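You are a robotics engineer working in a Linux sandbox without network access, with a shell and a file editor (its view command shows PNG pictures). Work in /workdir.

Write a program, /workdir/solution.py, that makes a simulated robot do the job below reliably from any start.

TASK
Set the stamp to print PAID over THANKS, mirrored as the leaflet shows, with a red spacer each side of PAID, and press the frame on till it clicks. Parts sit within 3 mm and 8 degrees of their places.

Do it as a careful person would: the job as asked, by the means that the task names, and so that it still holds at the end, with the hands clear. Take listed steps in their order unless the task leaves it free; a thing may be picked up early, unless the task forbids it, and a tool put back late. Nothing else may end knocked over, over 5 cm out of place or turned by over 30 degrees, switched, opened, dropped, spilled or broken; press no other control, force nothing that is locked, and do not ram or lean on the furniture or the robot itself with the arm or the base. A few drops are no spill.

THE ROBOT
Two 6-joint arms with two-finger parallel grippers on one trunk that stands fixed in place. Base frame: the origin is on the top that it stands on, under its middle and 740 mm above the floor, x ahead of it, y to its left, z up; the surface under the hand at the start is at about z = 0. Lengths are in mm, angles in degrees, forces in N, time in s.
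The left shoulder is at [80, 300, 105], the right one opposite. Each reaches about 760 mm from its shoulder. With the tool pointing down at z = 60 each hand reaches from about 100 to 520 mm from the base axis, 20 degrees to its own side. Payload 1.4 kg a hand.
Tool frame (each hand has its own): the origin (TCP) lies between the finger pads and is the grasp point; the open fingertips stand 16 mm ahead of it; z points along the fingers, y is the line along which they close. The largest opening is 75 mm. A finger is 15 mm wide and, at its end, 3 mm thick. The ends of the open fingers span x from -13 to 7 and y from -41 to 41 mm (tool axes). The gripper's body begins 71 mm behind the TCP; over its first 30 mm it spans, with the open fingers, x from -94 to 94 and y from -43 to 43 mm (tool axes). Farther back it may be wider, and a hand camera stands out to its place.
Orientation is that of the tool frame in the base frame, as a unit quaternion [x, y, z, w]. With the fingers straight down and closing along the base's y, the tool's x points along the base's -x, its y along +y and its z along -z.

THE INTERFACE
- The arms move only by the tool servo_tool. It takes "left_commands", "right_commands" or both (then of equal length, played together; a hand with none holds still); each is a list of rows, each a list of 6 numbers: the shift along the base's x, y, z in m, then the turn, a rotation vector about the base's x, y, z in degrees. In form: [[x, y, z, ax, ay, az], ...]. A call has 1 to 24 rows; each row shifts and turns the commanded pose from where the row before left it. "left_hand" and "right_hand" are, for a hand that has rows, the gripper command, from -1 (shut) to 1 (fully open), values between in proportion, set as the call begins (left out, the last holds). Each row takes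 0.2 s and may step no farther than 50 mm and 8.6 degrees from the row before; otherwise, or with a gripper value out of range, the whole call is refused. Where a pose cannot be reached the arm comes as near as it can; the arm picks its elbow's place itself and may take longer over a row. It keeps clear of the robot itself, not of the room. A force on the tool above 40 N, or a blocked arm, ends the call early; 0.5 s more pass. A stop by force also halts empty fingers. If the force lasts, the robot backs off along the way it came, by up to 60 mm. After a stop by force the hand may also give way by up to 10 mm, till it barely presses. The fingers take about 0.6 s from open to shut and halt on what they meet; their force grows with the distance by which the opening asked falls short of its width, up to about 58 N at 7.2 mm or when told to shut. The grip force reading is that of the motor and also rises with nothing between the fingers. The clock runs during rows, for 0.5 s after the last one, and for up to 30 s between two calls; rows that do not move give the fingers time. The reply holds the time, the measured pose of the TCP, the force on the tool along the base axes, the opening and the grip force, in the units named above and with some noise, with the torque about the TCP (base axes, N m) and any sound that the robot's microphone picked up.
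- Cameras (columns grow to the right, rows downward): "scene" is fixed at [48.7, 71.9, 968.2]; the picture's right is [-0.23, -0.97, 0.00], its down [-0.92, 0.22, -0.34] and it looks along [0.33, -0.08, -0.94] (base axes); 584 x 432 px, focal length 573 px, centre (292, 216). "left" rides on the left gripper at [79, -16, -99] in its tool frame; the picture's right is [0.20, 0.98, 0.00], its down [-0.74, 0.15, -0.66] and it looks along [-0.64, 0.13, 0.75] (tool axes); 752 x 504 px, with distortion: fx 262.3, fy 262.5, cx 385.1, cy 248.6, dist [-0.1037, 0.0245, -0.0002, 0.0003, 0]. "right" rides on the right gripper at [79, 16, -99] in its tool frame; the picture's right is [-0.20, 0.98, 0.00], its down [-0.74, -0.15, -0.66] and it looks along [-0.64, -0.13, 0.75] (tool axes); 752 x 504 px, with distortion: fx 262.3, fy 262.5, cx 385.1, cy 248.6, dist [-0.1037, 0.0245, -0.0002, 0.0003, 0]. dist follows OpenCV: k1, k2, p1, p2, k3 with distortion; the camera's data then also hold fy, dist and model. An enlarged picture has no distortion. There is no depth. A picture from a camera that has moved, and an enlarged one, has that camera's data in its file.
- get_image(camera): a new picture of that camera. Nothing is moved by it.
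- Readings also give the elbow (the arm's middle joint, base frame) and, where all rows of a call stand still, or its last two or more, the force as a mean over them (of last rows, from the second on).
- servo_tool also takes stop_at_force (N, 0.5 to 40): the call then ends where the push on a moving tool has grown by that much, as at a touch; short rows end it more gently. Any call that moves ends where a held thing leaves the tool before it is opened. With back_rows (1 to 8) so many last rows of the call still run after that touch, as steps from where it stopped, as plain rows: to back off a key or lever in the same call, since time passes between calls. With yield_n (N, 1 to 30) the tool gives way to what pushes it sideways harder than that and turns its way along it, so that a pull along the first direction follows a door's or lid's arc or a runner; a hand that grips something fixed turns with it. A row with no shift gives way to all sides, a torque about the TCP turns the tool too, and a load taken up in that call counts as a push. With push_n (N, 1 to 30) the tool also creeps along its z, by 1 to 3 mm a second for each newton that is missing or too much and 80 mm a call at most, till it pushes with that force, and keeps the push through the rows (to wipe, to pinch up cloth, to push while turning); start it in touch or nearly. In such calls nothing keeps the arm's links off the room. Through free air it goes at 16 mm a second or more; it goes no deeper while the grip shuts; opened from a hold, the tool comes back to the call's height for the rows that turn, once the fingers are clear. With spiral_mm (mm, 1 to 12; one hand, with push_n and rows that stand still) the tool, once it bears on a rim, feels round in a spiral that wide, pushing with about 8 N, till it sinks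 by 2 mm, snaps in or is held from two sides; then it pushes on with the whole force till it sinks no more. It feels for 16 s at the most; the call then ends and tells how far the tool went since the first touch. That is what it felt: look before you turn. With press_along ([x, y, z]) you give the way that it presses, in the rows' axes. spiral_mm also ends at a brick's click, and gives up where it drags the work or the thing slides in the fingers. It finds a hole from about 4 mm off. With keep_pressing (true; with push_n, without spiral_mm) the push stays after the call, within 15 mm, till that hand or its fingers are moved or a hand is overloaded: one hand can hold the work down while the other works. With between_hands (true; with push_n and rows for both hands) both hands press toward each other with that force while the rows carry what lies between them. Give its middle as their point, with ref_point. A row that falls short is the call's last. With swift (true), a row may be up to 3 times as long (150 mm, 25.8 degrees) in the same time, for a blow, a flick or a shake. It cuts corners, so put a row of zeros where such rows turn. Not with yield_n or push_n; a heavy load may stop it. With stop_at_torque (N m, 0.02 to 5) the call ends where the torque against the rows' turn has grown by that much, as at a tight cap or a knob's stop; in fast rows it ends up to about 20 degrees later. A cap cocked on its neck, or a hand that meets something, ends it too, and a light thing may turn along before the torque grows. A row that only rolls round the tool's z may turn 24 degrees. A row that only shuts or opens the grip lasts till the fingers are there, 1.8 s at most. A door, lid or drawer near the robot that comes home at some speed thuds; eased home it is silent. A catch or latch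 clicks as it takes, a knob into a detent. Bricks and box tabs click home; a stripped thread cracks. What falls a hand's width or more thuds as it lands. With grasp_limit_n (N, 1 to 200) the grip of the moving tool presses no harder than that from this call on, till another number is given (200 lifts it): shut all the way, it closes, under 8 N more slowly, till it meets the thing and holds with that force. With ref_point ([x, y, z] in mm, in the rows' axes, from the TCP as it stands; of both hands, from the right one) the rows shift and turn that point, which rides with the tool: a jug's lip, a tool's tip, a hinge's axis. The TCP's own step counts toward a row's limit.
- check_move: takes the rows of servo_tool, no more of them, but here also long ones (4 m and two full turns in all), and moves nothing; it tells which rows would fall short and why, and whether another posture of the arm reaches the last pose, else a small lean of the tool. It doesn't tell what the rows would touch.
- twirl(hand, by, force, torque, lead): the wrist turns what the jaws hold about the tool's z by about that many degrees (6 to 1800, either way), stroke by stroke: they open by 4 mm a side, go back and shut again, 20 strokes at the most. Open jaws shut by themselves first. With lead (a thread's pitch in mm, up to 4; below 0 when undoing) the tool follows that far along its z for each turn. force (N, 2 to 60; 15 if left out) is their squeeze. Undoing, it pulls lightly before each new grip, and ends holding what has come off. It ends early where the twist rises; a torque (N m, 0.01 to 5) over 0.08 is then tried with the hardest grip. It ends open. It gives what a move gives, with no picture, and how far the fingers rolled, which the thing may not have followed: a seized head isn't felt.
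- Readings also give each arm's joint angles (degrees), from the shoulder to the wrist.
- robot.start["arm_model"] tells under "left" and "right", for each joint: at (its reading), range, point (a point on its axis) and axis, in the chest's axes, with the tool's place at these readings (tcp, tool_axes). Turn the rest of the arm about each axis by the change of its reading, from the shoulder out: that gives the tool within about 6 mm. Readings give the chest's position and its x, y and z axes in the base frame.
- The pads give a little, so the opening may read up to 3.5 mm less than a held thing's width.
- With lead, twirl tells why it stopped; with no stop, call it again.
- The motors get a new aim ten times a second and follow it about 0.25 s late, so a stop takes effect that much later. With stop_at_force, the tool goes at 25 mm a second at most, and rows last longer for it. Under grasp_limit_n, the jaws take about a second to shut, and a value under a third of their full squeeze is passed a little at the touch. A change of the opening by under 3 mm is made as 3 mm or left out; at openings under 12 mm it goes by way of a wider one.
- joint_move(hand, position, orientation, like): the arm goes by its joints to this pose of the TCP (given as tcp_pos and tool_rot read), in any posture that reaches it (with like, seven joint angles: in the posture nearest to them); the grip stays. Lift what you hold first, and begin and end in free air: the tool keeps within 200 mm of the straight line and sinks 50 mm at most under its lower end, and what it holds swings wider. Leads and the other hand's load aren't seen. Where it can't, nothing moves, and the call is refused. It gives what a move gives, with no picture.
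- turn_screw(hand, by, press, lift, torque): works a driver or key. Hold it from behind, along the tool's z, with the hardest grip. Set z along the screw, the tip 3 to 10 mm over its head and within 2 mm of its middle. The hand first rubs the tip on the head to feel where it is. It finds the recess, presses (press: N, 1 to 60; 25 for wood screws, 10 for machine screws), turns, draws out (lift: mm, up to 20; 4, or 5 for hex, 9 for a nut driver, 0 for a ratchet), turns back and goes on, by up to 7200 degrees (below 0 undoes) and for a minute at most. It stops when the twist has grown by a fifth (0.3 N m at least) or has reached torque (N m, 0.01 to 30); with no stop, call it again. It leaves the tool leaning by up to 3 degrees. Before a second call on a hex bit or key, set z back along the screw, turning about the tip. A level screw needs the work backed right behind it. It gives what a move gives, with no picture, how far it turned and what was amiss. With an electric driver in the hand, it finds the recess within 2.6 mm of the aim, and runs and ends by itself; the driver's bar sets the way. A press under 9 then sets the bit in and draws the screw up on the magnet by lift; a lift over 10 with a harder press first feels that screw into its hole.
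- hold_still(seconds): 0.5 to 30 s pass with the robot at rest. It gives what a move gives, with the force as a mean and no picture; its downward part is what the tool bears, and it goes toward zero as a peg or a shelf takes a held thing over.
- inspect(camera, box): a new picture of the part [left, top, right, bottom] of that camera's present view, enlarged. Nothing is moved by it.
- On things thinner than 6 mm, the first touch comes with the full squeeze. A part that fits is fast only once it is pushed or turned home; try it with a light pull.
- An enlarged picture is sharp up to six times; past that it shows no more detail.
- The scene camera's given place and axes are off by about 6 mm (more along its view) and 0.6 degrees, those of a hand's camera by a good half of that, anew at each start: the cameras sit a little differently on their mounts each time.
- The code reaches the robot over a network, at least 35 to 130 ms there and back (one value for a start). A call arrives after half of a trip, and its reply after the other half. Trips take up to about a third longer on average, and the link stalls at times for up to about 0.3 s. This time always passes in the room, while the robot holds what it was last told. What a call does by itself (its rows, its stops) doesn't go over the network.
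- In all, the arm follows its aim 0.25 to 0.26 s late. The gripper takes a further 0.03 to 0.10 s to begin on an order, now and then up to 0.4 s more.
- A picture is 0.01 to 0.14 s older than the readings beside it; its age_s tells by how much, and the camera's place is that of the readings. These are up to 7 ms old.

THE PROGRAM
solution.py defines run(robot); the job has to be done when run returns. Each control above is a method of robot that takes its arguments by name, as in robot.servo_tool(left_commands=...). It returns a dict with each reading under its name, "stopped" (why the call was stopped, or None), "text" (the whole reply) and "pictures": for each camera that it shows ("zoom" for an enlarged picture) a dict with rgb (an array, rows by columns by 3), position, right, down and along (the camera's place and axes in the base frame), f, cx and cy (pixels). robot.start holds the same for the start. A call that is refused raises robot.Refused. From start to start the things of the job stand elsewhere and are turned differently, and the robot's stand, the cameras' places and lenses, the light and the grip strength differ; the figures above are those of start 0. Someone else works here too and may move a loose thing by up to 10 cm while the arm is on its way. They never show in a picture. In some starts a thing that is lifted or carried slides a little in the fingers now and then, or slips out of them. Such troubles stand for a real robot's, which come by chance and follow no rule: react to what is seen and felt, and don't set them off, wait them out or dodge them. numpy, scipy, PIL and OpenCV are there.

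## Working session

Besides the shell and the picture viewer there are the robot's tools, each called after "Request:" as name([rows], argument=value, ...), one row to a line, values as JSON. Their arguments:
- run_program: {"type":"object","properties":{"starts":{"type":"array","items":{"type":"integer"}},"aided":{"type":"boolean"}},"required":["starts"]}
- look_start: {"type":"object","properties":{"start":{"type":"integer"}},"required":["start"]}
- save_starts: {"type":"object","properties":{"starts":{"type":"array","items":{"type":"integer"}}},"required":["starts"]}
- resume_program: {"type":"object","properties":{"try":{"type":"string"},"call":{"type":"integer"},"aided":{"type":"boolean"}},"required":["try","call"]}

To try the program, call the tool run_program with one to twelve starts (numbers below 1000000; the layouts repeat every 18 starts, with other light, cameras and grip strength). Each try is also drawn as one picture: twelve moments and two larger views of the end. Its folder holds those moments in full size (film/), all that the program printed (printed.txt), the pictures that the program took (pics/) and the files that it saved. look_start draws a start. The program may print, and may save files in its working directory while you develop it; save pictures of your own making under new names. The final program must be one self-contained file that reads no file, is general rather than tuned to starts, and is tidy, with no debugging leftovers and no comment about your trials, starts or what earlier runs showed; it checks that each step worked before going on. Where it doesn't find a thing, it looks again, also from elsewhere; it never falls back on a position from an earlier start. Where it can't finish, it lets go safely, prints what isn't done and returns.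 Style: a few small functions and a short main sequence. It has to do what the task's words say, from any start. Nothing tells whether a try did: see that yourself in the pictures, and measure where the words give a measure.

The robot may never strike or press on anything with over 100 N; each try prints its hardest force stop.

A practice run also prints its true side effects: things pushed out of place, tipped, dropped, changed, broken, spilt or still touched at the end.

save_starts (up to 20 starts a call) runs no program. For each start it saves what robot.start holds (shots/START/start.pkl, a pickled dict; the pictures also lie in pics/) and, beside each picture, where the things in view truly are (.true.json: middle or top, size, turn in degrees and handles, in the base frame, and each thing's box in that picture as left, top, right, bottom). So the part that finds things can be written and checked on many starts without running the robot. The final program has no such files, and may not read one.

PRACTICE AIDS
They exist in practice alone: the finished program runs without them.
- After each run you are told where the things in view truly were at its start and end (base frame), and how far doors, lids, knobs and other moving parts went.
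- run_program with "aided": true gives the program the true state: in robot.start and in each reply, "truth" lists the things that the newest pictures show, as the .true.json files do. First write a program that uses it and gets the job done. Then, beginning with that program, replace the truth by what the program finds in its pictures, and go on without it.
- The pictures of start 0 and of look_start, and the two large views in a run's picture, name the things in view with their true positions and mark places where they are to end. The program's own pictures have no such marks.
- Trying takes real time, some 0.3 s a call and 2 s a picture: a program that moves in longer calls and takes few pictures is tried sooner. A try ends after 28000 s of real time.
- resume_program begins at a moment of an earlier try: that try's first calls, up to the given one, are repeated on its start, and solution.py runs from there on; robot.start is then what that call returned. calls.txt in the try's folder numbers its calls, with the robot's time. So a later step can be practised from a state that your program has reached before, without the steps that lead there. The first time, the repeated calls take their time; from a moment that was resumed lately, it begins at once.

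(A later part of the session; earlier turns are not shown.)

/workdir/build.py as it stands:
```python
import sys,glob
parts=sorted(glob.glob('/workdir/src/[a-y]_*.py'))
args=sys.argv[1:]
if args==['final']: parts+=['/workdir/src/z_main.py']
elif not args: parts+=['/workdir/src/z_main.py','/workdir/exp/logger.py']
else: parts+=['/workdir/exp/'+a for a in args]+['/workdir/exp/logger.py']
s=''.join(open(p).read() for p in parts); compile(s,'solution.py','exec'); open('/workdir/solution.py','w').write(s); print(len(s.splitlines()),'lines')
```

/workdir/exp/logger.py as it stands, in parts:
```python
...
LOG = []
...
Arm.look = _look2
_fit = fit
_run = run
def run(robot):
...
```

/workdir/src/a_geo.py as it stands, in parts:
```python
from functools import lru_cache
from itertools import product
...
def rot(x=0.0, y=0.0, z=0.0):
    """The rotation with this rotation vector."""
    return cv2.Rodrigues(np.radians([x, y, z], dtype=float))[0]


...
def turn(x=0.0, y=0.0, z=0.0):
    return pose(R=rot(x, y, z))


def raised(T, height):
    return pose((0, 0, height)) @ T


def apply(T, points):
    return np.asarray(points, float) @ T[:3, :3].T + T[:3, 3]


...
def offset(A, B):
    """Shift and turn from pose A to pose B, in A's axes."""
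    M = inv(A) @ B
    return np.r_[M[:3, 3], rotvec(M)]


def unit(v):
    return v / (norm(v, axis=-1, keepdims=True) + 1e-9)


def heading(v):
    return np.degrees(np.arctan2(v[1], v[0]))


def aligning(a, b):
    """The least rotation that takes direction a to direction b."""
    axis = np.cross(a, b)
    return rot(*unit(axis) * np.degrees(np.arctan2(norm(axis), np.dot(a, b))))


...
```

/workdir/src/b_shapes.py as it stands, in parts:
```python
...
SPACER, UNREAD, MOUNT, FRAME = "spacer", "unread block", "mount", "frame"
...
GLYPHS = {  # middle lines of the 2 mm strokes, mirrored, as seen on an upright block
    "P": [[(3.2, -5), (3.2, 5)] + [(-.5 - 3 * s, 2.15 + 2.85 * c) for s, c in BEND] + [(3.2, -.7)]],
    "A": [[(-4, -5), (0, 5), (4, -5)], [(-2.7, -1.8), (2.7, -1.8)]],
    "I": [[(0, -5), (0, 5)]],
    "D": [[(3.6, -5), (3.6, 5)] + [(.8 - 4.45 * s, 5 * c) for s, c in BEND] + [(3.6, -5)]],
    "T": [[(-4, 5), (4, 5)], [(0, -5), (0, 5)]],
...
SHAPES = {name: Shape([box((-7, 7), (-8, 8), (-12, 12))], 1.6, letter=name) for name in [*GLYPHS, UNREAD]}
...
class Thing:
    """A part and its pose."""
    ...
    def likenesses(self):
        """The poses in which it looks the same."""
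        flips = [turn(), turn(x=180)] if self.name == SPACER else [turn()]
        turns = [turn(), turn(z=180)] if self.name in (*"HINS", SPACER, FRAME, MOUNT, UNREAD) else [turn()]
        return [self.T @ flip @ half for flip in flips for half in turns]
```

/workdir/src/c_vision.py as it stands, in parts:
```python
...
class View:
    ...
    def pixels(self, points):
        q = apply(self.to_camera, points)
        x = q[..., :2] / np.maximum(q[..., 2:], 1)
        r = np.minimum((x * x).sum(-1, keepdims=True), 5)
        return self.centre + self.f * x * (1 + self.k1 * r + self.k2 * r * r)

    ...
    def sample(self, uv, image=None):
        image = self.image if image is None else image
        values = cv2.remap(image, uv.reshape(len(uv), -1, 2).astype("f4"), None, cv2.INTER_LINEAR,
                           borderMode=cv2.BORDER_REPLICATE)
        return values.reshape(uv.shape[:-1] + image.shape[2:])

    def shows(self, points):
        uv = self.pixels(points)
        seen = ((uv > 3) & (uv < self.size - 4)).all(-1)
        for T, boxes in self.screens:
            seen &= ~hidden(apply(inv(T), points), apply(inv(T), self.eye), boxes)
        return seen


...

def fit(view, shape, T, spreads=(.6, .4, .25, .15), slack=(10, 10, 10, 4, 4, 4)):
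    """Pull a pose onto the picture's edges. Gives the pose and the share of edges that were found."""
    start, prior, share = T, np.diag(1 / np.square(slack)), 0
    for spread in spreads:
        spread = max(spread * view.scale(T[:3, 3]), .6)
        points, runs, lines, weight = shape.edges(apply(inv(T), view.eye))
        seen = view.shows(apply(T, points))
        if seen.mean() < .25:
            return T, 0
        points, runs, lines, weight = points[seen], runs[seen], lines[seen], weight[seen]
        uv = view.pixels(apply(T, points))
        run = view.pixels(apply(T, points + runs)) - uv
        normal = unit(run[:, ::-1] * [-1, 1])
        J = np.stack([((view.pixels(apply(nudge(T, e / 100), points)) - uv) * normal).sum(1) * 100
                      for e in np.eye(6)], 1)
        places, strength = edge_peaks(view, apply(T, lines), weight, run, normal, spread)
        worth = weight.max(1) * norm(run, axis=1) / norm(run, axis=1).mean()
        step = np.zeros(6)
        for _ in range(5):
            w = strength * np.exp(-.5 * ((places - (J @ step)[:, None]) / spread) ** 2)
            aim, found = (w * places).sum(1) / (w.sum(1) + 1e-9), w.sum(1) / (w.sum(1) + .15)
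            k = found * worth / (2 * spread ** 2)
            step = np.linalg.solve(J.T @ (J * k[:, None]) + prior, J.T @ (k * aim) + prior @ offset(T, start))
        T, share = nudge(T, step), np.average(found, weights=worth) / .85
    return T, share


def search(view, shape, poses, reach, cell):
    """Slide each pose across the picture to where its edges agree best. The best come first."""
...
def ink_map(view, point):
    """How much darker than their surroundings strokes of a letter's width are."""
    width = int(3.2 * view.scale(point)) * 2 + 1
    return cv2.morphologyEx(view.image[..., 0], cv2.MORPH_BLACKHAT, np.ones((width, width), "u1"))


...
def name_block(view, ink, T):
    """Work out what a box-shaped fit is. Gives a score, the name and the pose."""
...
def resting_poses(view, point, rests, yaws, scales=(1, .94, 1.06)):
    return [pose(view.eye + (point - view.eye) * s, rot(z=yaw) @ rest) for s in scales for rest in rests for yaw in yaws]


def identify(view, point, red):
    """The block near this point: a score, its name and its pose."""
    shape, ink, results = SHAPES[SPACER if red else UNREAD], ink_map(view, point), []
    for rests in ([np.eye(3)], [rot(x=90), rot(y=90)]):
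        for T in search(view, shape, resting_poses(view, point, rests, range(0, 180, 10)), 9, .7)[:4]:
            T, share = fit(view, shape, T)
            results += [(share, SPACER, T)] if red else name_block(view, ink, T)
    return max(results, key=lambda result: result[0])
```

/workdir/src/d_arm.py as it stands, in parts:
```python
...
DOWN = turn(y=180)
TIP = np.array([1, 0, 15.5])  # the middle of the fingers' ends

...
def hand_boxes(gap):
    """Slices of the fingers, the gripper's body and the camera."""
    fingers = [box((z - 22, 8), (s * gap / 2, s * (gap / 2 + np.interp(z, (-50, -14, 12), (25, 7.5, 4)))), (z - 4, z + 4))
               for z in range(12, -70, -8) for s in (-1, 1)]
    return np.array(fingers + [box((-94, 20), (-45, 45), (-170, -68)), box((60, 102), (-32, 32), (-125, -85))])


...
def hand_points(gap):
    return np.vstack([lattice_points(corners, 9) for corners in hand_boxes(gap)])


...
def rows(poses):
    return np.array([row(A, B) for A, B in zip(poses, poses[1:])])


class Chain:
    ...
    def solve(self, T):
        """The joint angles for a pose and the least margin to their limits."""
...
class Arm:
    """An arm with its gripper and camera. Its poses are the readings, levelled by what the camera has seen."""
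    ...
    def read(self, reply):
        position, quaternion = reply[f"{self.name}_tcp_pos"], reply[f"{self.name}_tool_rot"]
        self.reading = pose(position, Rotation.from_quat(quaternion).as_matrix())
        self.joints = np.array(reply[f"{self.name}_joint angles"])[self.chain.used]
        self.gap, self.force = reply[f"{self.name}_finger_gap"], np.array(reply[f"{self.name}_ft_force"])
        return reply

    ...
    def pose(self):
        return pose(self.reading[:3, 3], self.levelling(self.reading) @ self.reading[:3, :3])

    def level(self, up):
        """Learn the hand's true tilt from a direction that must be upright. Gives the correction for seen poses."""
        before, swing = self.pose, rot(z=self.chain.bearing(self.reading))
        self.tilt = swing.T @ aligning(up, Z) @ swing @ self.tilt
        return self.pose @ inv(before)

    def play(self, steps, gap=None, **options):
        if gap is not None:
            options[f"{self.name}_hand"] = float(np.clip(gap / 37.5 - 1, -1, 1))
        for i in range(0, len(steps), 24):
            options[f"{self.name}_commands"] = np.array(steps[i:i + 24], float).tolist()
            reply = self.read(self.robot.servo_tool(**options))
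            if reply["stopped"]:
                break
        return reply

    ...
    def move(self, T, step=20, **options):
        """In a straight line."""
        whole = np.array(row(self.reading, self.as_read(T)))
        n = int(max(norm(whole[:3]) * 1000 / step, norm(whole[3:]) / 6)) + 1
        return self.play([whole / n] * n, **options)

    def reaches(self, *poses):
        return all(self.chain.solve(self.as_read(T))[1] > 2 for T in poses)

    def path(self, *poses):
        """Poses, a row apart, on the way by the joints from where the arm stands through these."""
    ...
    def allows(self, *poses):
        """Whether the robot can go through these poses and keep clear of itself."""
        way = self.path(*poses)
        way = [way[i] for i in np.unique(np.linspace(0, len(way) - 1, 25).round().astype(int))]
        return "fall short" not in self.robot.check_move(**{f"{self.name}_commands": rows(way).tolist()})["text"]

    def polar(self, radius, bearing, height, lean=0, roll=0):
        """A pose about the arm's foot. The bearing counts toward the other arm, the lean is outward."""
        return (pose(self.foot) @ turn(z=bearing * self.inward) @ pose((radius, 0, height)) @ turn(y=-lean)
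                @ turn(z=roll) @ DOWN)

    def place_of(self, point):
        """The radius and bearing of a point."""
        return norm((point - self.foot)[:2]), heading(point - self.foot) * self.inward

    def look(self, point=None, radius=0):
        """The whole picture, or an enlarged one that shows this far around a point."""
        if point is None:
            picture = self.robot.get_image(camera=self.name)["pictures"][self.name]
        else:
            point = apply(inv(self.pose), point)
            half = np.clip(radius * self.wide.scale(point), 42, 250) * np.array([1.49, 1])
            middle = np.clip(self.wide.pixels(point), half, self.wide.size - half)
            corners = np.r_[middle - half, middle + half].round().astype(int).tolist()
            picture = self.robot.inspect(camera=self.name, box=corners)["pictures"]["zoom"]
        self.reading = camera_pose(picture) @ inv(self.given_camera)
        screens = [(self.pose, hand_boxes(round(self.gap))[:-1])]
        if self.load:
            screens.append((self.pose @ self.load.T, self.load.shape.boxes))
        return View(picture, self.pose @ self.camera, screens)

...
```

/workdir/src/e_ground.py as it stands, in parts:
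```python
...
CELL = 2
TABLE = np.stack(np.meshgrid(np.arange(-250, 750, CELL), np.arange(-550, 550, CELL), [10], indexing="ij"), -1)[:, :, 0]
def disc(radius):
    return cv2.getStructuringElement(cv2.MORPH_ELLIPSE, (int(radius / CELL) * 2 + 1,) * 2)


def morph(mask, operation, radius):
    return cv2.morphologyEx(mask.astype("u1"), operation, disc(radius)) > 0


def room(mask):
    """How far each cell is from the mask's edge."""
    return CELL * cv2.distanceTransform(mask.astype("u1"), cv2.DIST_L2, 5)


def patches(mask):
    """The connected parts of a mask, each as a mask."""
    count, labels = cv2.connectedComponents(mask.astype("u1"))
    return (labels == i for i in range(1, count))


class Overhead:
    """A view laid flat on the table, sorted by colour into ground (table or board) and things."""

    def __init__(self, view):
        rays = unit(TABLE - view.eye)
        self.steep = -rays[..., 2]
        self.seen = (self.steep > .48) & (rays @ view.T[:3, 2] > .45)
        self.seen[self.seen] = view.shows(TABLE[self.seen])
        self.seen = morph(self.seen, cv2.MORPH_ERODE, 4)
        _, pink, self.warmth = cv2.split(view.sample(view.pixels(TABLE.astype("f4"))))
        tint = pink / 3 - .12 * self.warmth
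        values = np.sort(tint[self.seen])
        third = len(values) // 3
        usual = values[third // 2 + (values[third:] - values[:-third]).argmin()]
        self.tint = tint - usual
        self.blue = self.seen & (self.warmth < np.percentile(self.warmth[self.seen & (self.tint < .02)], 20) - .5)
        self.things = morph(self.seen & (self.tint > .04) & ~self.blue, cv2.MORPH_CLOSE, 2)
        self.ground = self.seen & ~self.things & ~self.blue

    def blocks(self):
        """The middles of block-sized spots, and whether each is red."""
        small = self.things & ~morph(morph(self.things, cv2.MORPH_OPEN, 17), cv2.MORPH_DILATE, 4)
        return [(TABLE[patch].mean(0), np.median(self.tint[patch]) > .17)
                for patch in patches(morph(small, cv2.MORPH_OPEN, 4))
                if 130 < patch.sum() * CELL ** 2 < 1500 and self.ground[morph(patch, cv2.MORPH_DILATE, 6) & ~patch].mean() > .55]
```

```bash
cd /workdir; python - <<'E'
s=open('src/e_ground.py').read()
a=s.index('class Overhead:')
s=s[:a]+'''def cells(points):
    index = np.rint((points[..., :2] - TABLE[0, 0, :2]) / CELL).astype(int)
    return tuple(np.moveaxis(np.clip(index, 0, np.subtract(TABLE.shape[:2], 1)), -1, 0))


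class Overhead:
    """A view laid flat on the table, sorted by colour into ground (table or board) and things."""

    def __init__(self, view):
        rays = unit(TABLE - view.eye)
        self.eye, self.steep = view.eye, -rays[..., 2]
        seen = (self.steep > .48) & (rays @ view.T[:3, 2] > .45)
        seen[seen] = view.shows(TABLE[seen])
        self.seen = morph(seen, cv2.MORPH_ERODE, 4)
        _, pink, warmth = cv2.split(view.sample(view.pixels(TABLE)))
        tint = pink / 3 - .12 * warmth
        values = np.sort(tint[self.seen])
        third = len(values) // 3
        self.tint = tint - values[third // 2 + (values[third:] - values[:-third]).argmin()]
        self.blue = self.seen & (warmth < np.percentile(warmth[self.seen & (self.tint < .02)], 20) - .5)
        self.other = morph(self.seen & (self.tint > .04) & ~self.blue, cv2.MORPH_CLOSE, 2)
        self.ground = self.seen & ~self.other & ~self.blue
        inner = morph(self.ground, cv2.MORPH_ERODE, 4)
        warmest, coldest = (s * cv2.dilate(np.where(inner, s * warmth, -9), disc(6)) for s in (1, -1))
        self.step = warmest - coldest > .3  # the board's edges

    def spots(self):
        """Patches of the size of a part: the likely kind and the middle of each, the nearest first."""
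        large = morph(self.other, cv2.MORPH_OPEN, 17)
        small = morph(self.other & ~morph(large, cv2.MORPH_DILATE, 4), cv2.MORPH_OPEN, 4)
        frames = morph(morph(self.blue, cv2.MORPH_CLOSE, 14), cv2.MORPH_OPEN, 14)
        spots = []
        for kind, mask, least, most, height, rim in ((UNREAD, small, 130, 1500, 16, 6), (MOUNT, large, 4000, 16000, 32, 12),
                                                     (FRAME, frames, 4000, 9000, 10, 12)):
            for patch in patches(mask):
                middle, around = TABLE[patch].mean(0), morph(patch, cv2.MORPH_DILATE, rim) & ~patch
                if least < patch.sum() * CELL ** 2 < most and self.ground[around].mean() > .5 and self.steep[cells(middle)] > .6:
                    red = kind == UNREAD and np.median(self.tint[patch]) > .17
                    spots.append((SPACER if red else kind, at_height(self.eye, middle, height)))
        return sorted(spots, key=lambda spot: norm(spot[1] - self.eye))


def at_height(eye, point, height):
    return eye + (point - eye) * (eye[2] - height) / (eye[2] - point[2])


def apart(a, b):
    return norm(a[:2] - b[:2])


class Bench:
    """What the hands have seen of the table."""

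    def __init__(self):
        self.things, self.steep = [], np.zeros(TABLE.shape[:2])
        self.ground, self.step = self.steep > 0, self.steep > 0

    def named(self, *names):
        return [thing for thing in self.things if thing.name in names]

    def known(self, kind, point):
        """The thing that a spot is taken to be."""
        kinds = (kind,) if kind in (MOUNT, FRAME, SPACER) else (*GLYPHS, UNREAD)
        near = [t for t in self.named(*kinds) if apart(t.place, point) < 14 + t.shape.radius * .7]
        return min(near, key=lambda thing: apart(thing.place, point), default=None)

    def examine(self, arm, kind, point):
        """Enlarge a spot and note what it is."""
        name, T = identify(arm.look(point, SHAPES[kind].radius + 18), kind, point)
        old, new = self.known(kind, point), Thing(name, T)
        if name is None and (old or kind in (MOUNT, FRAME)):
            return None
        self.things = [t for t in self.things if t is not old and (t.name or apart(t.place, point) > 25)] + [new]
        return new if name else None

    def scan(self, arm, near=None):
        """Bring up to date what the hand's camera shows. Gives the thing nearest to the point, looked at closely."""
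        view = arm.look(hiding=True)
        spots = sorted(Overhead(view).spots(), key=lambda spot: 0 if near is None else apart(spot[1], near))
        first = self.examine(arm, *spots[0]) if spots else None
        if first:
            arm.level(first)
        flat = Overhead(arm.view(view.picture, hiding=True))
        better = flat.seen & (flat.steep > np.minimum(self.steep, .8))
        self.steep[better], self.ground[better], self.step[better] = flat.steep[better], flat.ground[better], flat.step[better]
        bare, found = room(flat.ground & (flat.steep > .6)) > 12, [first]
        for kind, point in flat.spots():
            thing = self.known(kind, point)
            if thing is None or thing not in found and thing.name == UNREAD and thing.upright:
                thing = self.examine(arm, kind, point)
            elif thing not in found and kind not in (MOUNT, FRAME) and flat.steep[cells(point)] > .75:
                thing.T[:3, 3] = at_height(flat.eye, point, thing.place[2])
            found.append(thing)
        self.things = [t for t in self.things if t in found or not bare[cells(t.place)]]
        return first

    def solid(self):
        """Where large things stand, or nothing has been seen."""
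        return morph(~self.ground, cv2.MORPH_OPEN, 42)

    def heights(self, margin, without=None):
        """How high things may stand in each cell. The leaflet ahead leans back."""
        heights = np.where(TABLE[..., 0] > 300, 2 * room(morph(self.solid(), cv2.MORPH_DILATE, margin)), 0).astype("f4")
        for thing in sorted(self.things, key=lambda thing: np.ptp(thing.points[:, 2])):
            if thing is not without:
                outline = cv2.convexHull(np.stack(cells(thing.points)[::-1], 1).astype("i4"))
                top = 53 if thing.name == MOUNT else np.ptp(thing.points[:, 2]) + 10
                layer = cv2.dilate(cv2.fillConvexPoly(0 * heights, outline, float(top)), disc(margin))
                heights = np.maximum(heights, layer)
        return heights


def headroom(heights, points):
    """How far the points stay above the things."""
    below = heights[cells(points)]
    return np.where(below > 0, points[:, 2] - below, 99).min()
'''
open('src/e_ground.py','w').write(s)

s=open('src/c_vision.py').read()
a=s.index('def identify(')
s=s[:a]+'''def fit_near(view, shape, T, slack=(10, 10, 10, 4, 4, 4)):
    return fit(view, shape, T, (1.5, 1, .6, .4, .25, .15)[0 if shape.radius > 30 else 2:], slack)


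def identify(view, kind, point):
    """The name and pose of the thing near this point; no name if nothing fits."""
    shape, ink, results = SHAPES[kind], ink_map(view, point), []
    large = kind in (MOUNT, FRAME)
    for rests in ([np.eye(3)], [rot(x=90), rot(y=90)])[:2 - large]:
        poses = resting_poses(view, point, rests, range(0, 180, 5 if large else 10))
        for T in search(view, shape, poses, *((24, 1.5) if large else (9, .7)))[:4]:
            T, share = fit_near(view, shape, T)
            results += name_block(view, ink, T) if kind == UNREAD else [(share, kind, T)]
    score, name, T = max(results, key=lambda result: result[0])
    if score < (.55 if large else .7) or abs(T[2, :3]).max() < .98 or abs(T[2, 3] - point[2]) > 25:
        return None, pose(point)
    return name, T @ turn(x=180) if name == SPACER and T[2, 2] < -.5 else T


def follow(view, thing, reach, tilt=2):
    """Find a thing again within this reach of where it was. Tells whether that worked."""
    large = thing.shape.radius > 30
    T = search(view, thing.shape, [thing.T], reach, 1 if large else .7)[0]
    T, share = fit_near(view, thing.shape, T, (10, 10, 10, tilt, tilt, 4))
    found = share > (.55 if large else .7)
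    if found:
        thing.T = T
    return found
'''
s=s.replace("def fit(view, shape, T, spreads=(.6, .4, .25, .15), slack=(10, 10, 10, 4, 4, 4)):","def fit(view, shape, T, spreads=None, slack=(10, 10, 10, 4, 4, 4)):").replace("    for spread in spreads:\n","    for spread in spreads or (1.5, 1, .6, .4, .25, .15)[0 if shape.radius > 30 else 2:]:\n")
a=s.index('def fit_near('); b=s.index('def identify('); s=s[:a]+s[b:]
s=s.replace("fit_near(view, shape, T)","fit(view, shape, T)").replace("fit_near(view, thing.shape, T, (","fit(view, thing.shape, T, slack=(")
open('src/c_vision.py','w').write(s)

s=open('src/d_arm.py').read()
a=s.index('    def level('); b=s.index('    def play(')
s=s[:a]+'''    def level(self, thing):
        """Learn the hand's true tilt from a thing that rests on the table, and set its pose right."""
        before, swing = self.pose, rot(z=self.chain.bearing(self.reading))
        up = thing.T[:3, abs(thing.T[2, :3]).argmax()]
        self.tilt = swing.T @ aligning(up * np.sign(up[2]), Z) @ swing @ self.tilt
        thing.T = self.pose @ inv(before) @ thing.T

    def carried(self):
        return Thing(self.load.name, self.pose @ self.load.T)

    def points(self, T):
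        """Points of the hand and its load at this pose."""
        return apply(T, np.vstack([hand_points(round(self.gap))] + ([self.load.points] if self.load else [])))

'''+s[b:]
s=s.replace("def look(self, point=None, radius=0):","def look(self, point=None, radius=0, hiding=False):")
s=s.replace('''        screens = [(self.pose, hand_boxes(round(self.gap))[:-1])]
        if self.load:''','''        return self.view(picture, hiding)

    def view(self, picture, hiding=False):
        screens = [(self.pose, hand_boxes(round(self.gap))[:-1])]
        if self.load and hiding:''')
s=s.replace("TIP = np.array([1, 0, 15.5])  # the middle of the fingers' ends","TIP = np.array([2.5, 0, 15.5])  # where a thing's middle line meets the fingers' ends")
open('src/d_arm.py','w').write(s)
E
cat > src/f_plan.py <<'E'


# ---------------------------------------------------------------- choosing grips and places

LEANS = (0, -12, 12, -24, 24, -36, 36)  # above 0 the fingers' heel comes down, below 0 the camera
SIDES = (X, -X, Y, -Y)


class Setback(Exception):
    """A step did not work."""


def grips(thing):
    """Tool poses that take the thing across two faces, the most upright first."""
    for lean, axis, sense in product(LEANS, (1,) if thing.name == FRAME else (1, 0, 2), (1, -1)):
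        across = sense * thing.T[:3, axis]
        if abs(across[2]) < .5:
            tips = (2 if thing.name == FRAME else 12 if abs(thing.T[2, 2]) > .7 else 4) + 7 * np.sin(np.radians(abs(lean)))
            along = unit(np.cross(across, -Z))
            yield (pose([*thing.place[:2], thing.foot + tips], np.c_[along, across, np.cross(along, across)])
                   @ turn(y=lean) @ pose(-TIP))


def in_hand(thing, grip):
    return Thing(thing.name, inv(grip) @ thing.T)


def width(load):
    return load.shape.size[abs(load.T[1, :3]).argmax()]


def fits(arm, grip, gap, heights, foot=0):
    """Whether the open hand has room at this pose, and reaches it from above."""
    return (headroom(heights, apply(raised(grip, -foot), hand_points(gap))) > 2
            and arm.reaches(grip, raised(grip, 38)))


def seating(left, load, slot):
    """The likeness of a held thing with which the hand can set it in the slot, the camera over the filled side."""
    for T in load.likenesses():
        tool = slot @ inv(T)
        if T[1, 1] > .9 and T[2, 2] < -.88 and left.reaches(tool, raised(tool, 42)):
            return T


def rest_lean(load, up):
    """The lean at which a held thing, let go, comes to rest with this side up."""
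    for T in load.likenesses():
        x, y, z = T[:3, :3] @ up
        lean = np.degrees(np.arctan2(x, -z))
        if abs(y) < .3 and abs(lean) < 56.5:
            return np.clip(lean, -37, 37), T


def useful(left, thing, slot, heights):
    """Whether the left hand could take it from here and seat it, or else stand it up."""
    for grip in grips(thing):
        load = in_hand(thing, grip)
        if (load.T[1, 1] > .9 and load.T[2, 2] < -.99 if thing.upright else rest_lean(load, Z)):
            if fits(left, grip, round(width(load) + 12), heights) and left.chain.solve(grip)[1] > 12:
                return True
    return False


def staging(bench, arm, left, load, ups, slot, without=None):
    """Tool poses for setting a held thing down on clear, even ground where it is of use to the left hand."""
    heights = bench.heights(16, without)
    free = room(~bench.step & ~bench.solid() & (heights == 0))
    spots = [p for p in TABLE[::10, ::10].reshape(-1, 3) if p[0] > 100 and free[cells(p)] > 22
             and 190 < left.place_of(p)[0] < 380 and 170 < arm.place_of(p)[0] < 400]
    spots.sort(key=lambda p: -min(free[cells(p)], 50) + .1 * max(left.place_of(p)[0], arm.place_of(p)[0]))
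    for lean, T in filter(None, (rest_lean(load, up) for up in ups)):
        for spot, roll in product(spots[:40:2], (0, 30, -30, 60, -60, 90, -90)):
            tool = pose(spot) @ turn(z=heading(spot - arm.foot) + roll) @ DOWN @ turn(y=lean) @ pose(-T[:3, 3])
            up = (tool @ T)[:3, abs((tool @ T)[2, :3]).argmax()]
            rest = Thing(load.name, pose(spot, aligning(up * np.sign(up[2]), Z) @ (tool @ T)[:3, :3]))
            tool, rest.T = raised(tool, -rest.foot), raised(rest.T, -rest.foot)
            if (free[cells(rest.points)].min() > 8 and fits(arm, tool, round(width(load) + 12), heights)
                    and any(useful(left, Thing(load.name, like), slot, heights) for like in rest.likenesses())):
                yield tool, rest


def choose_grip(bench, arm, left, thing, slot):
    """A grip that brings the thing a step on: into its slot, upright to the left hand, or at least nearer."""
    heights = bench.heights(3, thing)
    options = [g for g in grips(thing) if fits(arm, g, round(width(in_hand(thing, g)) + 12), heights, thing.foot)]
    options.sort(key=lambda grip: -min(arm.chain.solve(grip)[1], 10))
    allowed = lru_cache(lambda i: any(True for _ in routes(bench, arm, raised(options[i], 38), options[i])))
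    tests = [lambda load: arm is left and load.name != UNREAD and seating(left, load, slot) is not None] + [
        lambda load, ups=ups: any(staging(bench, arm, left, load, ups, slot, thing)) for ups in ([Z], SIDES)]
    for test, i in product(tests, range(len(options))):
        if test(in_hand(thing, options[i])) and allowed(i):
            return options[i]
    raise Setback(f"the {arm.name} hand has no grip on the {thing.name}")


def routes(bench, arm, goal, *onward):
    """Ways to a pose that pass over the things and that the robot allows."""
    heights, hubs = bench.heights(12), [arm.polar(210, arm.place_of(T[:3, 3])[1], 125) for T in (arm.pose, goal)]
    needed = min(15, *(headroom(heights, arm.points(T)) - 2 for T in (arm.pose, goal)))
    for via in ([], hubs[:1], hubs[1:], hubs):
        way = arm.path(*via, goal)
        if (via is hubs or all(headroom(heights, arm.points(T)) > needed for T in way[1:-1])) and arm.allows(*via, goal, *onward):
            yield way
E
cat > src/g_act.py <<'E'


# ---------------------------------------------------------------- moving things


def travel(bench, arm, *goals, gap=None):
    """Go to the first of these poses that can be reached."""
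    for goal in goals:
        for way in routes(bench, arm, goal) if arm.reaches(goal) else ():
            if arm.play(rows(way), gap)["stopped"]:
                raise Setback(f"the {arm.name} arm was stopped on its way")
            return
    raise Setback(f"the {arm.name} arm has no way there")


def lift(arm, height, **options):
    while height > 20 and not arm.reaches(raised(arm.pose, height)):
        height -= 5
    arm.move(raised(arm.pose, height), **options)


def park(bench, arm):
    rest = arm.polar(210, -15, 125)
    if apart(arm.pose[:3, 3], rest[:3, 3]) > 30:
        travel(bench, arm, rest)


def survey_poses(arm):
    far = [arm.polar(300, bearing, 110) for bearing in ((0, 35, 65) if arm.name == "left" else (0, 25, 50))]
    near = [arm.polar(200, bearing, 110, -12) for bearing in ((95, 125, 50) if arm.name == "left" else (100, 55, 5))]
    return far + near


def calibrate(bench, arm):
    views = []
    for T in survey_poses(arm)[:3]:
        arm.play(rows(arm.path(T)), 75)
        views.append(arm.look(apply(arm.pose, (6, 0, 15)), 48))
    arm.calibrate(views)


def survey(bench, arm, done=lambda: False):
    for T in survey_poses(arm):
        travel(bench, arm, T, gap=75)
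        bench.scan(arm)
        if done():
            break


def visit(bench, arm, point):
    """Look at a place from above. Gives the thing that is there."""
    radius, bearing = arm.place_of(point)
    views = [arm.polar(np.clip(radius + ahead, 185, 370), bearing, 100, -20 * (radius < 170)) for ahead in (25, -30, -90)]
    heights = bench.heights(12)
    travel(bench, arm, *sorted(views, key=lambda T: headroom(heights, arm.points(T)) < 10), gap=None if arm.load else 75)
    return bench.scan(arm, point)


def check_load(arm, view=None, reach=7):
    """See how the held thing sits in the fingers."""
    thing = arm.carried()
    if arm.gap < width(arm.load) - 6:
        arm.load = None
        raise Setback(f"the {thing.name} is not in the fingers")
    view = view or arm.look(thing.place, thing.shape.radius + reach)
    seen = follow(view, thing, reach, 4)
    arm.load.T = inv(arm.pose) @ thing.T
    view.screens.append((thing.T, thing.shape.boxes))
    return seen


def take(bench, arm, thing, grip):
    held = in_hand(thing, grip)
    travel(bench, arm, raised(grip, 38), gap=width(held) + 12)
    height, reach = 38, 12
    for _ in range(8):
        if not follow(arm.look(thing.place, thing.shape.radius + reach + 3), thing, reach):
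            raise Setback(f"the {thing.name} is not where it was")
        arm.level(thing)
        grip = thing.T @ inv(held.T)
        if apart(grip[:3, 3], arm.pose[:3, 3]) < 3 or height == 38:
            height = {38: 24, 24: 7, 7: 0}[height]
        arm.move(raised(grip, height), 10)
        if height == 0:
            break
        reach = 5
    else:
        raise Setback(f"the hand did not settle over the {thing.name}")
    arm.grip(0)
    arm.load = held
    bench.things.remove(thing)
    lift(arm, 55)
    check_load(arm)


def lower(arm, depth, step=3):
    """Go down till the hand is held up, and ease off. Tells whether it touched."""
    start, lags = arm.pose[2, 3], []
    for i in range(1, int(depth / step) + 1):
        arm.play([[0, 0, -step / 1000, 0, 0, 0]])
        lags.append(arm.pose[2, 3] - (start - i * step))
        if i > 2 and lags[-1] > np.median(lags[1:-1][:4]) + 3:
            arm.play([[0, 0, .002, 0, 0, 0]])
            return True
    return False


def set_down(bench, arm, left, slot):
    """Set the load down where the left hand can go on with it."""
    def plan():
        for ups in ([Z], SIDES):
            for tool, rest in staging(bench, arm, left, arm.load, ups, slot):
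                if any(True for _ in routes(bench, arm, raised(tool, 38), tool)):
                    return tool, rest
        raise Setback(f"no room for the {arm.load.name}")

    visit(bench, arm, plan()[1].place)
    check_load(arm)
    tool, rest = plan()
    travel(bench, arm, raised(tool, 38))
    arm.move(raised(tool, 26))
    lower(arm, 48)
    rest.T[:3, 3] = arm.carried().place
    arm.grip(width(arm.load) + 12)
    arm.load = None
    bench.things.append(rest)
    lift(arm, 45)
E
cat > src/h_stamp.py <<'E'


# ---------------------------------------------------------------- the stamp

ROWS = ((15.5, (SPACER, *"DIAP", SPACER)), (-15.5, "SKNAHT"))  # as seen from above, left to right
DEPTH = 9.2


class Stamp:
    """The mount, and the parts that are in it, posed in the mount's axes."""

    def __init__(self, mount, left):
        self.mount, self.parts = mount, []
        mount.T = max(mount.likenesses(), key=lambda T: T[:3, 0] @ (mount.place - left.foot))

    def sight(self, arm, reach=4, point=None, radius=46):
        """Look at the mount and the load together."""
        view = arm.look(self.mount.place if point is None else point, radius)
        if arm.load and not check_load(arm, view, 3):
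            check_load(arm)
        view.screens += [(self.mount.T @ part.T, part.shape.boxes) for part in self.parts]
        if not follow(view, self.mount, reach, 2 if reach > 4 else .5):
            raise Setback("the mount is not where it was")
        return view

    def miss(self, arm, slot):
        """Where the load is, seen from its slot."""
        return offset(self.mount.T @ slot, arm.carried().T)

    def align(self, arm, slot, tolerance, tries=6):
        """Bring the load to a pose over the mount."""
        for _ in range(tries):
            arm.move(self.mount.T @ slot @ inv(arm.load.T))
            self.sight(arm, point=apply(arm.carried().T, (0, 0, -12)))
            miss = self.miss(arm, slot)
            debug("align", miss, arm.force)
            if (abs(miss) < tolerance).all():
                return True
        return False


def slots():
    for y, names in ROWS:
        for i, name in enumerate(names):
            yield name, pose((14 * i - 35.9, y, SHAPES[name].size[2] / 2 - DEPTH)), i == len(names) - 1


def seat(bench, stamp, arm, slot, last):
    beside = slot @ pose((1.1 if last else 2.5, 0, 0))
    travel(bench, arm, raised(stamp.mount.T @ beside @ inv(arm.load.T), 42))
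    stamp.sight(arm, 12, radius=68)
    arm.level(stamp.mount)
    stamp.align(arm, raised(beside, 29), (.6 if last else 1.2, 1.2, 3, 2, 2, 1.5))
    stamp.align(arm, raised(beside, 12.5), (.6 if last else 1.2, .6, 2, 2, 2, 1.2))
    for _ in range(3):
        arm.move(raised(arm.pose, -5), 3)
        stamp.sight(arm, point=apply(arm.carried().T, (0, 0, -12)))
        debug("down", stamp.miss(arm, slot), arm.force)
    for _ in range(3):
        miss = stamp.miss(arm, slot)
        if miss[0] < .3 or last:
            break
        arm.move(pose(-(miss[0] + .5) * stamp.mount.T[:3, 0]) @ arm.pose, 3)
        stamp.sight(arm, point=apply(arm.carried().T, (0, 0, -12)))
        debug("slide", stamp.miss(arm, slot), arm.force, stamp.mount.place)
    arm.grip(21)
    part, arm.load = arm.carried(), None
    lift(arm, 30)
    view = stamp.sight(arm, radius=55)
    debug("end", follow(view, part, 4), offset(stamp.mount.T @ slot, part.T))
    stamp.parts.append(Thing(part.name, inv(stamp.mount.T) @ part.T))
    lift(arm, 20)
E
cat > src/z_main.py <<'E'


# ---------------------------------------------------------------- the job


def fetch(bench, arms, stamp, name, slot, attempt):
    """One step toward having the part in the left hand, ready to be seated. Tells whether it is."""
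    left = arms[0]
    things = bench.named(name) or bench.named(UNREAD)
    if not things:
        raise Setback(f"no {name} is in sight")
    thing = min(things, key=lambda t: (not t.upright, left.place_of(t.place)[0]))
    arm = arms[int(left.place_of(thing.place)[0] > 420) ^ attempt % 2]
    park(bench, arms[arm is left])
    thing = visit(bench, arm, thing.place)
    if thing is None or thing.name not in (name, UNREAD):
        raise Setback(f"the {name} is not where it was")
    debug("take", arm.name, thing.name, thing.place, thing.T[2, 2])
    take(bench, arm, thing, choose_grip(bench, arm, left, thing, stamp.mount.T @ slot))
    ready = seating(left, arm.load, stamp.mount.T @ slot) if arm is left and thing.name == name else None
    if ready is None:
        set_down(bench, arm, left, stamp.mount.T @ slot)
        return False
    arm.load.T = ready
    return True


def run(robot):
    arms, bench = [Arm(robot, name) for name in ("left", "right")], Bench()
    for arm in arms:
        arm.play(rows(arm.path(arm.polar(210, -15, 125))))
    for arm in arms[::-1]:
        calibrate(bench, arm)
        survey(bench, arm)
        park(bench, arm)
    debug("things", [(t.name, t.place.round(), t.upright) for t in bench.things])
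    stamp = Stamp(bench.named(MOUNT)[0], arms[0])
    for name, slot, last in slots():
        attempt = 0
        for _ in range(8):
            try:
                if fetch(bench, arms, stamp, name, slot, attempt):
                    break
                attempt = 0
            except Setback as setback:
                debug(setback)
                attempt += 1
                if attempt > 3 or any(arm.load for arm in arms):
                    return
                for arm in arms:
                    if arm.pose[2, 3] < 70:
                        lift(arm, 40)
        else:
            return
        seat(bench, stamp, arms[0], slot, last)
E
python - <<'E'
s=open('/workdir/exp/logger.py').read()
s=s.replace("_fit = fit\n","""def debug(*a):
    print(LOG[-1]['n'], *[' '.join('%5.1f' % x for x in b) + ' |' if isinstance(b, np.ndarray) else b for b in a])
_fit = fit; _last = [None]
def fit(view, shape, T, *a, **k):
    r = _fit(view, shape, T, *a, **k); _last[0] = r; return r
def _note(view, name, val):
    d = LOG[view.n].setdefault('notes', {}); d['fit%s%d' % (name, len(d))] = val
_follow = follow
def follow(view, thing, *a, **k):
    r = _follow(view, thing, *a, **k); _note(view, thing.name, _last[0])
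    if not r: debug('follow failed', thing.name, view.n, round(_last[0][1], 2))
    return r
_identify = identify
def identify(view, kind, point):
    name, T = _identify(view, kind, point); _note(view, name or kind, (T, _fit(view, SHAPES[name], T, (.15,))[1] if name else 0)); LOG[view.n]['notes']['spot'] = (kind, point); return name, T
""")
open('/workdir/exp/logger.py','w').write(s)
E
python build.py
```

```text
1122 lines
```

Request:
run_program(starts=[9], aided=true)

```text
start 9: the program ran to its end; ended at 35 s after 35 calls; force stops 0; side effects: none; picture: runs/012_start9/film.png
truly, at the start (base frame, mm): stamp mount middle [285.0, 198.0, 18.0], turned 58.0 degrees; blank spacer middle [302.0, -17.0, 19.0], turned 77.0 degrees; letter p block middle [452.0, -138.0, 21.0], turned -35.0 degrees; letter a block middle [268.0, -129.0, 21.0], turned -99.0 degrees; letter i block middle [80.0, 30.0, 13.0], turned -42.0 degrees; letter d block middle [138.0, -51.0, 13.0], turned -135.0 degrees; blank spacer middle [269.0, 62.0, 19.0], turned -34.0 degrees; letter t block middle [174.0, 55.0, 21.0], turned -75.0 degrees; letter h block middle [402.0, -171.0, 21.0], turned -53.0 degrees; letter a block middle [355.0, -164.0, 21.0], turned 33.0 degrees; letter n block middle [430.0, 61.0, 21.0], turned -165.0 degrees; letter k block middle [287.0, -169.0, 21.0], turned -14.0 degrees; letter s block middle [33.0, -160.0, 13.0], turned 42.0 degrees; type frame middle [435.0, -50.0, 13.0], turned -90.0 degrees; stamp leaflet middle [570.0, 220.0, 133.0], turned -90.0 degrees; letter l block middle [315.0, -78.0, 21.0], turned 176.0 degrees
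truly, at the end (base frame, mm): stamp mount middle [285.0, 198.0, 18.0], turned 58.0 degrees; blank spacer middle [302.0, -17.0, 19.0], turned 77.0 degrees; letter p block middle [452.0, -138.0, 21.0], turned -35.0 degrees; letter a block middle [268.0, -129.0, 21.0], turned -99.0 degrees; letter i block middle [80.0, 30.0, 13.0], turned -42.0 degrees; letter d block middle [138.0, -51.0, 13.0], turned -135.0 degrees; blank spacer middle [269.0, 62.0, 19.0], turned -34.0 degrees; letter t block middle [174.0, 55.0, 21.0], turned -75.0 degrees; letter h block middle [402.0, -171.0, 21.0], turned -53.0 degrees; letter a block middle [355.0, -164.0, 21.0], turned 33.0 degrees; letter n block middle [430.0, 61.0, 21.0], turned -165.0 degrees; letter k block middle [287.0, -169.0, 21.0], turned -14.0 degrees; letter s block middle [33.0, -160.0, 13.0], turned 42.0 degrees; type frame middle [435.0, -50.0, 13.0], turned -90.0 degrees; letter e block middle [260.0, -22.0, 21.0], turned -91.0 degrees; letter l block middle [315.0, -78.0, 21.0], turned 176.0 degrees
solution.py:592: RuntimeWarning: overflow encountered in multiply
  return CELL * cv2.distanceTransform(mask.astype("u1"), cv2.DIST_L2, 5)
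Traceback (most recent call last):
  File "solution.py", line 1119, in run
    try: _run(spy)
         ~~~~^^^^^
  File "solution.py", line 1053, in run
    survey(bench, arm)
    ~~~~~~^^^^^^^^^^^^
  File "solution.py", line 864, in survey
    travel(bench, arm, T, gap=75)
    ~~~~~~^^^^^^^^^^^^^^^^^^^^^^^
  File "solution.py", line 833, in travel
    raise Setback(f"the {arm.name} arm has no way there")
<run_path>.Setback: the right arm has no way there
calls 36 cpu 15
```

```bash
cd /workdir/exp; cat > c1.py <<'E'
from dev import *
L=load(12)
for e in L[-9:]: print(e['n'],e['kind'],e['text'][:300] if e['kind']=='check_move' else e.get('right_tcp_pos'))
class R: start=pickle.load(open('/workdir/shots/9/start.pkl','rb'))
for h in('left','right'):
    a=Arm(R,h)
    for T in survey_poses(a): print(h,T[:3,3],*a.chain.solve(T))
E
python c1.py
```

```text
27 get_image None
28 inspect None
29 inspect None
30 inspect None
31 inspect None
32 check_move right hand would fall short: row 8, 9 (row 8: the arm would meet the robot's body; short by 22.0 mm and 5.0 degrees; no clear posture reaches the last pose from here; it does with the tool turned by [17.0, 24.0, -4.0] degrees about the base axes)
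33 check_move right hand would fall short: row 12, 13 (row 12: the arm would meet the robot's body; short by 18.0 mm and 5.0 degrees; no clear posture reaches the last pose from here; it does with the tool turned by [17.0, 24.0, -4.0] degrees about the base axes)
34 check_move right hand would fall short: row 8, 9, 10, 11 (row 8: the arm would meet the robot's body; short by 15.0 mm and 3.0 degrees; no clear posture reaches the last pose from here; it does with the tool turned by [17.0, 24.0, -4.0] degrees about the base axes)
35 check_move right hand would fall short: row 12, 13, 14, 15 (row 12: the arm would meet the robot's body; short by 13.0 mm and 3.0 degrees; no clear posture reaches the last pose from here; it does with the tool turned by [17.0, 24.0, -4.0] degrees about the base axes)
left [359.9 300.2 110. ] [ 0.01 15.81 89.93 74.25 90.    0.  ] 13.745954408268403
left [305.65 128.13 110.  ] [35.01 15.81 89.93 74.25 90.    0.  ] 13.745954408268403
left [186.69  28.31 110.  ] [65.01 15.81 89.93 74.25 90.    0.  ] 13.745954408268389
left [ 42.47 100.96 110.  ] [ 95.01   4.97 106.11  80.91  89.99   0.01] 7.0859430614175665
left [-54.82 136.37 110.  ] [125.01   4.97 106.11  80.91  89.99   0.01] 7.0859430614175665
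left [188.46 146.99 110.  ] [ 50.01   4.97 106.11  80.91  89.99   0.01] 7.085943061417538
right [ 359.9 -299.8  110. ] [ 0.01 15.82 89.92 74.27 89.99  0.01] 13.730385627038956
right [ 331.79 -173.01  110.  ] [25.01 15.82 89.92 74.27 89.99  0.01] 13.730385627038942
right [252.74 -69.99 110.  ] [50.01 15.82 89.92 74.27 89.99  0.01] 13.730385627038913
right [  25.17 -102.84  110.  ] [100.01   4.97 106.11  80.93  89.99   0.01] 7.065757609173616
right [ 174.62 -135.97  110.  ] [ 55.01   4.97 106.11  80.93  89.99   0.01] 7.065757609173602
right [ 259.14 -282.37  110.  ] [  5.01   4.97 106.11  80.93  89.99   0.01] 7.065757609173616
```

```bash
cd /workdir; python - <<'E'
s=open('src/g_act.py').read()
a=s.index('def survey_poses'); b=s.index('def calibrate')
s=s[:a]+'''def survey_poses(arm):
    far = [arm.polar(300, bearing, 110) for bearing in ((0, 35, 65) if arm.name == "left" else (0, 25, 50))]
    near = [arm.polar(175, bearing, 110, lean) for bearing, lean in
            (((50, 0), (90, 0), (125, 0)) if arm.name == "left" else ((100, 0), (60, -15), (5, -15)))]
    return far + near


'''+s[b:]
s=s.replace('''        travel(bench, arm, T, gap=75)
        bench.scan(arm)
''','''        with suppress(Setback):
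            travel(bench, arm, T, gap=75)
            bench.scan(arm)
''')
open('src/g_act.py','w').write(s)
s=open('src/a_geo.py').read()
s=s.replace("from functools","from contextlib import suppress\nfrom functools"); open('src/a_geo.py','w').write(s)
s=open('src/e_ground.py').read()
s=s.replace('''CELL * cv2.distanceTransform(mask.astype("u1"), cv2.DIST_L2, 5)''','''CELL * np.minimum(cv2.distanceTransform(mask.astype("u1"), cv2.DIST_L2, 5), 999)''')
open('src/e_ground.py','w').write(s)
s=open('exp/logger.py').read()
s=s.replace("_fit = fit;","""def _init(self, m):
    Exception.__init__(self, m); debug('SETBACK', m)
Setback.__init__ = _init
_fit = fit;""")
open('exp/logger.py','w').write(s)
s=open('src/z_main.py').read()
s=s.replace("            except Setback as setback:\n                debug(setback)\n","            except Setback:\n"); open('src/z_main.py','w').write(s)
E
python build.py
```

```text
1127 lines
```

Request:
run_program(starts=[9], aided=true)

```text
start 9: the program ran to its end; ended at 539 s after 621 calls; force stops 2, the hardest at 41 N; side effects: none; picture: runs/013_start9/film.png
truly, at the start (base frame, mm): stamp mount middle [285.0, 198.0, 18.0], turned 58.0 degrees; blank spacer middle [302.0, -17.0, 19.0], turned 77.0 degrees; letter p block middle [452.0, -138.0, 21.0], turned -35.0 degrees; letter a block middle [268.0, -129.0, 21.0], turned -99.0 degrees; letter i block middle [80.0, 30.0, 13.0], turned -42.0 degrees; letter d block middle [138.0, -51.0, 13.0], turned -135.0 degrees; blank spacer middle [269.0, 62.0, 19.0], turned -34.0 degrees; letter t block middle [174.0, 55.0, 21.0], turned -75.0 degrees; letter h block middle [402.0, -171.0, 21.0], turned -53.0 degrees; letter a block middle [355.0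, -164.0, 21.0], turned 33.0 degrees; letter n block middle [430.0, 61.0, 21.0], turned -165.0 degrees; letter k block middle [287.0, -169.0, 21.0], turned -14.0 degrees; letter s block middle [33.0, -160.0, 13.0], turned 42.0 degrees; type frame middle [435.0, -50.0, 13.0], turned -90.0 degrees; stamp leaflet middle [570.0, 220.0, 133.0], turned -90.0 degrees; letter l block middle [315.0, -78.0, 21.0], turned 176.0 degrees
truly, at the end (base frame, mm): stamp mount middle [285.0, 198.0, 18.0], turned 58.0 degrees; blank spacer middle [287.0, 231.0, 37.0], turned -121.0 degrees; letter p block middle [279.0, 218.0, 39.0], turned 60.0 degrees; letter a block middle [261.0, 188.0, 59.0], turned 48.0 degrees; blank spacer middle [253.0, 176.0, 37.0], turned 57.0 degrees; letter t block middle [174.0, 55.0, 21.0], turned -75.0 degrees; letter h block middle [402.0, -171.0, 21.0], turned -53.0 degrees; letter a block middle [355.0, -164.0, 21.0], turned 33.0 degrees; letter n block middle [430.0, 61.0, 21.0], turned -165.0 degrees; letter k block middle [287.0, -169.0, 21.0], turned -14.0 degrees; letter s block middle [33.0, -160.0, 13.0], turned 42.0 degrees; type frame middle [435.0, -50.0, 13.0], turned -90.0 degrees; letter e block middle [260.0, -22.0, 21.0], turned -91.0 degrees; letter l block middle [315.0, -78.0, 21.0], turned 176.0 degrees; type board middle [320.0, -50.0, 4.0], turned -90.0 degrees
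own  -8.7  -0.8  24.6  -0.6   2.5  -0.6 |  -1.2   0.1  17.5 |
389 down  -7.9  -1.1  24.1  -1.5   2.5  -1.3 |  -1.7   1.4  21.2 |
391 down  -7.5  -1.0  23.3  -1.4   2.6  -0.5 |  -1.3   1.4  25.5 |
394 follow failed A 394 0.34
394 end False  -3.8   1.6   0.9   0.5   2.1  -0.3 |
401 take right P 451.4 -136.4  19.1 | 0.9999999999999997
445 take left P 100.8 -26.2  15.4 | 0.9999999999999999
463 align   3.7  -1.0  -2.1  -0.2  -0.4   1.4 |   1.6   0.1  -0.2 |
465 align  -0.2   0.3  -1.3   0.5  -0.3   0.4 |  -0.5   0.6  -0.4 |
467 align   0.8  -1.5   1.5  -1.0  -0.5  -0.5 |   0.2   0.4   0.6 |
469 align  -2.5  -0.7   0.1  -0.1   2.1   0.5 |  -1.2   0.4  -0.6 |
471 align   3.0   1.0  -3.4  -1.0  -1.9  -0.9 |   1.7   0.4   0.9 |
473 align   1.0  -0.6  -1.5   0.3  -0.7  -0.0 |  -3.0  -0.3  -2.1 |
475 down  -3.0  -0.4  16.5   1.8   1.4   1.0 |   0.6   0.2   0.6 |
477 down   1.6  -1.3   4.4   1.5   0.9   0.6 |  -0.7   0.4   0.8 |
479 down  -0.2  -0.4   3.4   0.7  -1.4  -0.6 |  -0.1  -0.2   0.2 |
482 follow failed P 482 0.7
482 end False   0.5  -0.1   3.6  -0.1  -1.0  -0.0 |
489 take left spacer 295.9 -29.3  18.2 | 0.9999999999999998
506 align   0.8   1.2   2.1  -0.0  -1.0   0.6 |   2.2  -1.0   0.5 |
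508 align  -1.3  -0.2   0.5  -0.6  -0.4   0.1 |   0.1  -0.1   1.0 |
510 align  -1.2   0.7  -1.3  -1.2  -0.3  -1.5 |  -1.0  -0.8  -0.5 |
512 align  -0.2  -0.5  -1.2   1.6  -0.9   0.9 |  -2.3  -0.6  -2.0 |
514 align   0.9  -0.8   0.0  -0.6  -1.4  -0.1 |  -0.2  -0.7   0.6 |
516 align   2.5   1.7  -2.0  -3.1  -1.2  -2.9 |  -1.0  -0.4  -0.7 |
518 align   4.2  -2.2  -4.0   2.9   1.8   3.4 |   1.5  -0.4   1.1 |
520 align  -1.1   1.4   3.3  -3.4  -1.0  -3.7 |   2.0  -0.1   0.9 |
522 align  -0.8   0.2   1.1  -1.6  -0.5  -1.4 |  -0.7   0.0  -0.3 |
524 align   0.6   0.2  -1.2  -1.2  -0.4  -2.6 |  -0.5  -0.6   0.1 |
526 down  -2.1  -1.8  12.2   3.1   1.5   3.2 |   1.0  -0.1  -0.2 |
528 follow failed spacer 528 0.65
529 follow failed spacer 529 0.65
529 down  -1.9  -1.4   6.7   3.5   1.2   4.6 |  -1.0  -0.3   0.5 |
531 follow failed spacer 531 0.68
532 follow failed spacer 532 0.68
532 down  -1.2  -1.5   4.6   3.6   0.9   3.5 |   1.5  -0.2   5.5 |
535 end True -14.2  -2.5  10.3   4.5   3.7   3.8 |
550 SETBACK the right arm has no way there
555 take left S  15.1 -175.0  17.3 | 1.0000000000000002
579 SETBACK the left hand has no grip on the S
593 SETBACK the right arm has no way there
597 take left S  15.6 -175.0  17.2 | 1.0
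621 SETBACK the left hand has no grip on the S
calls 622 cpu 93
```

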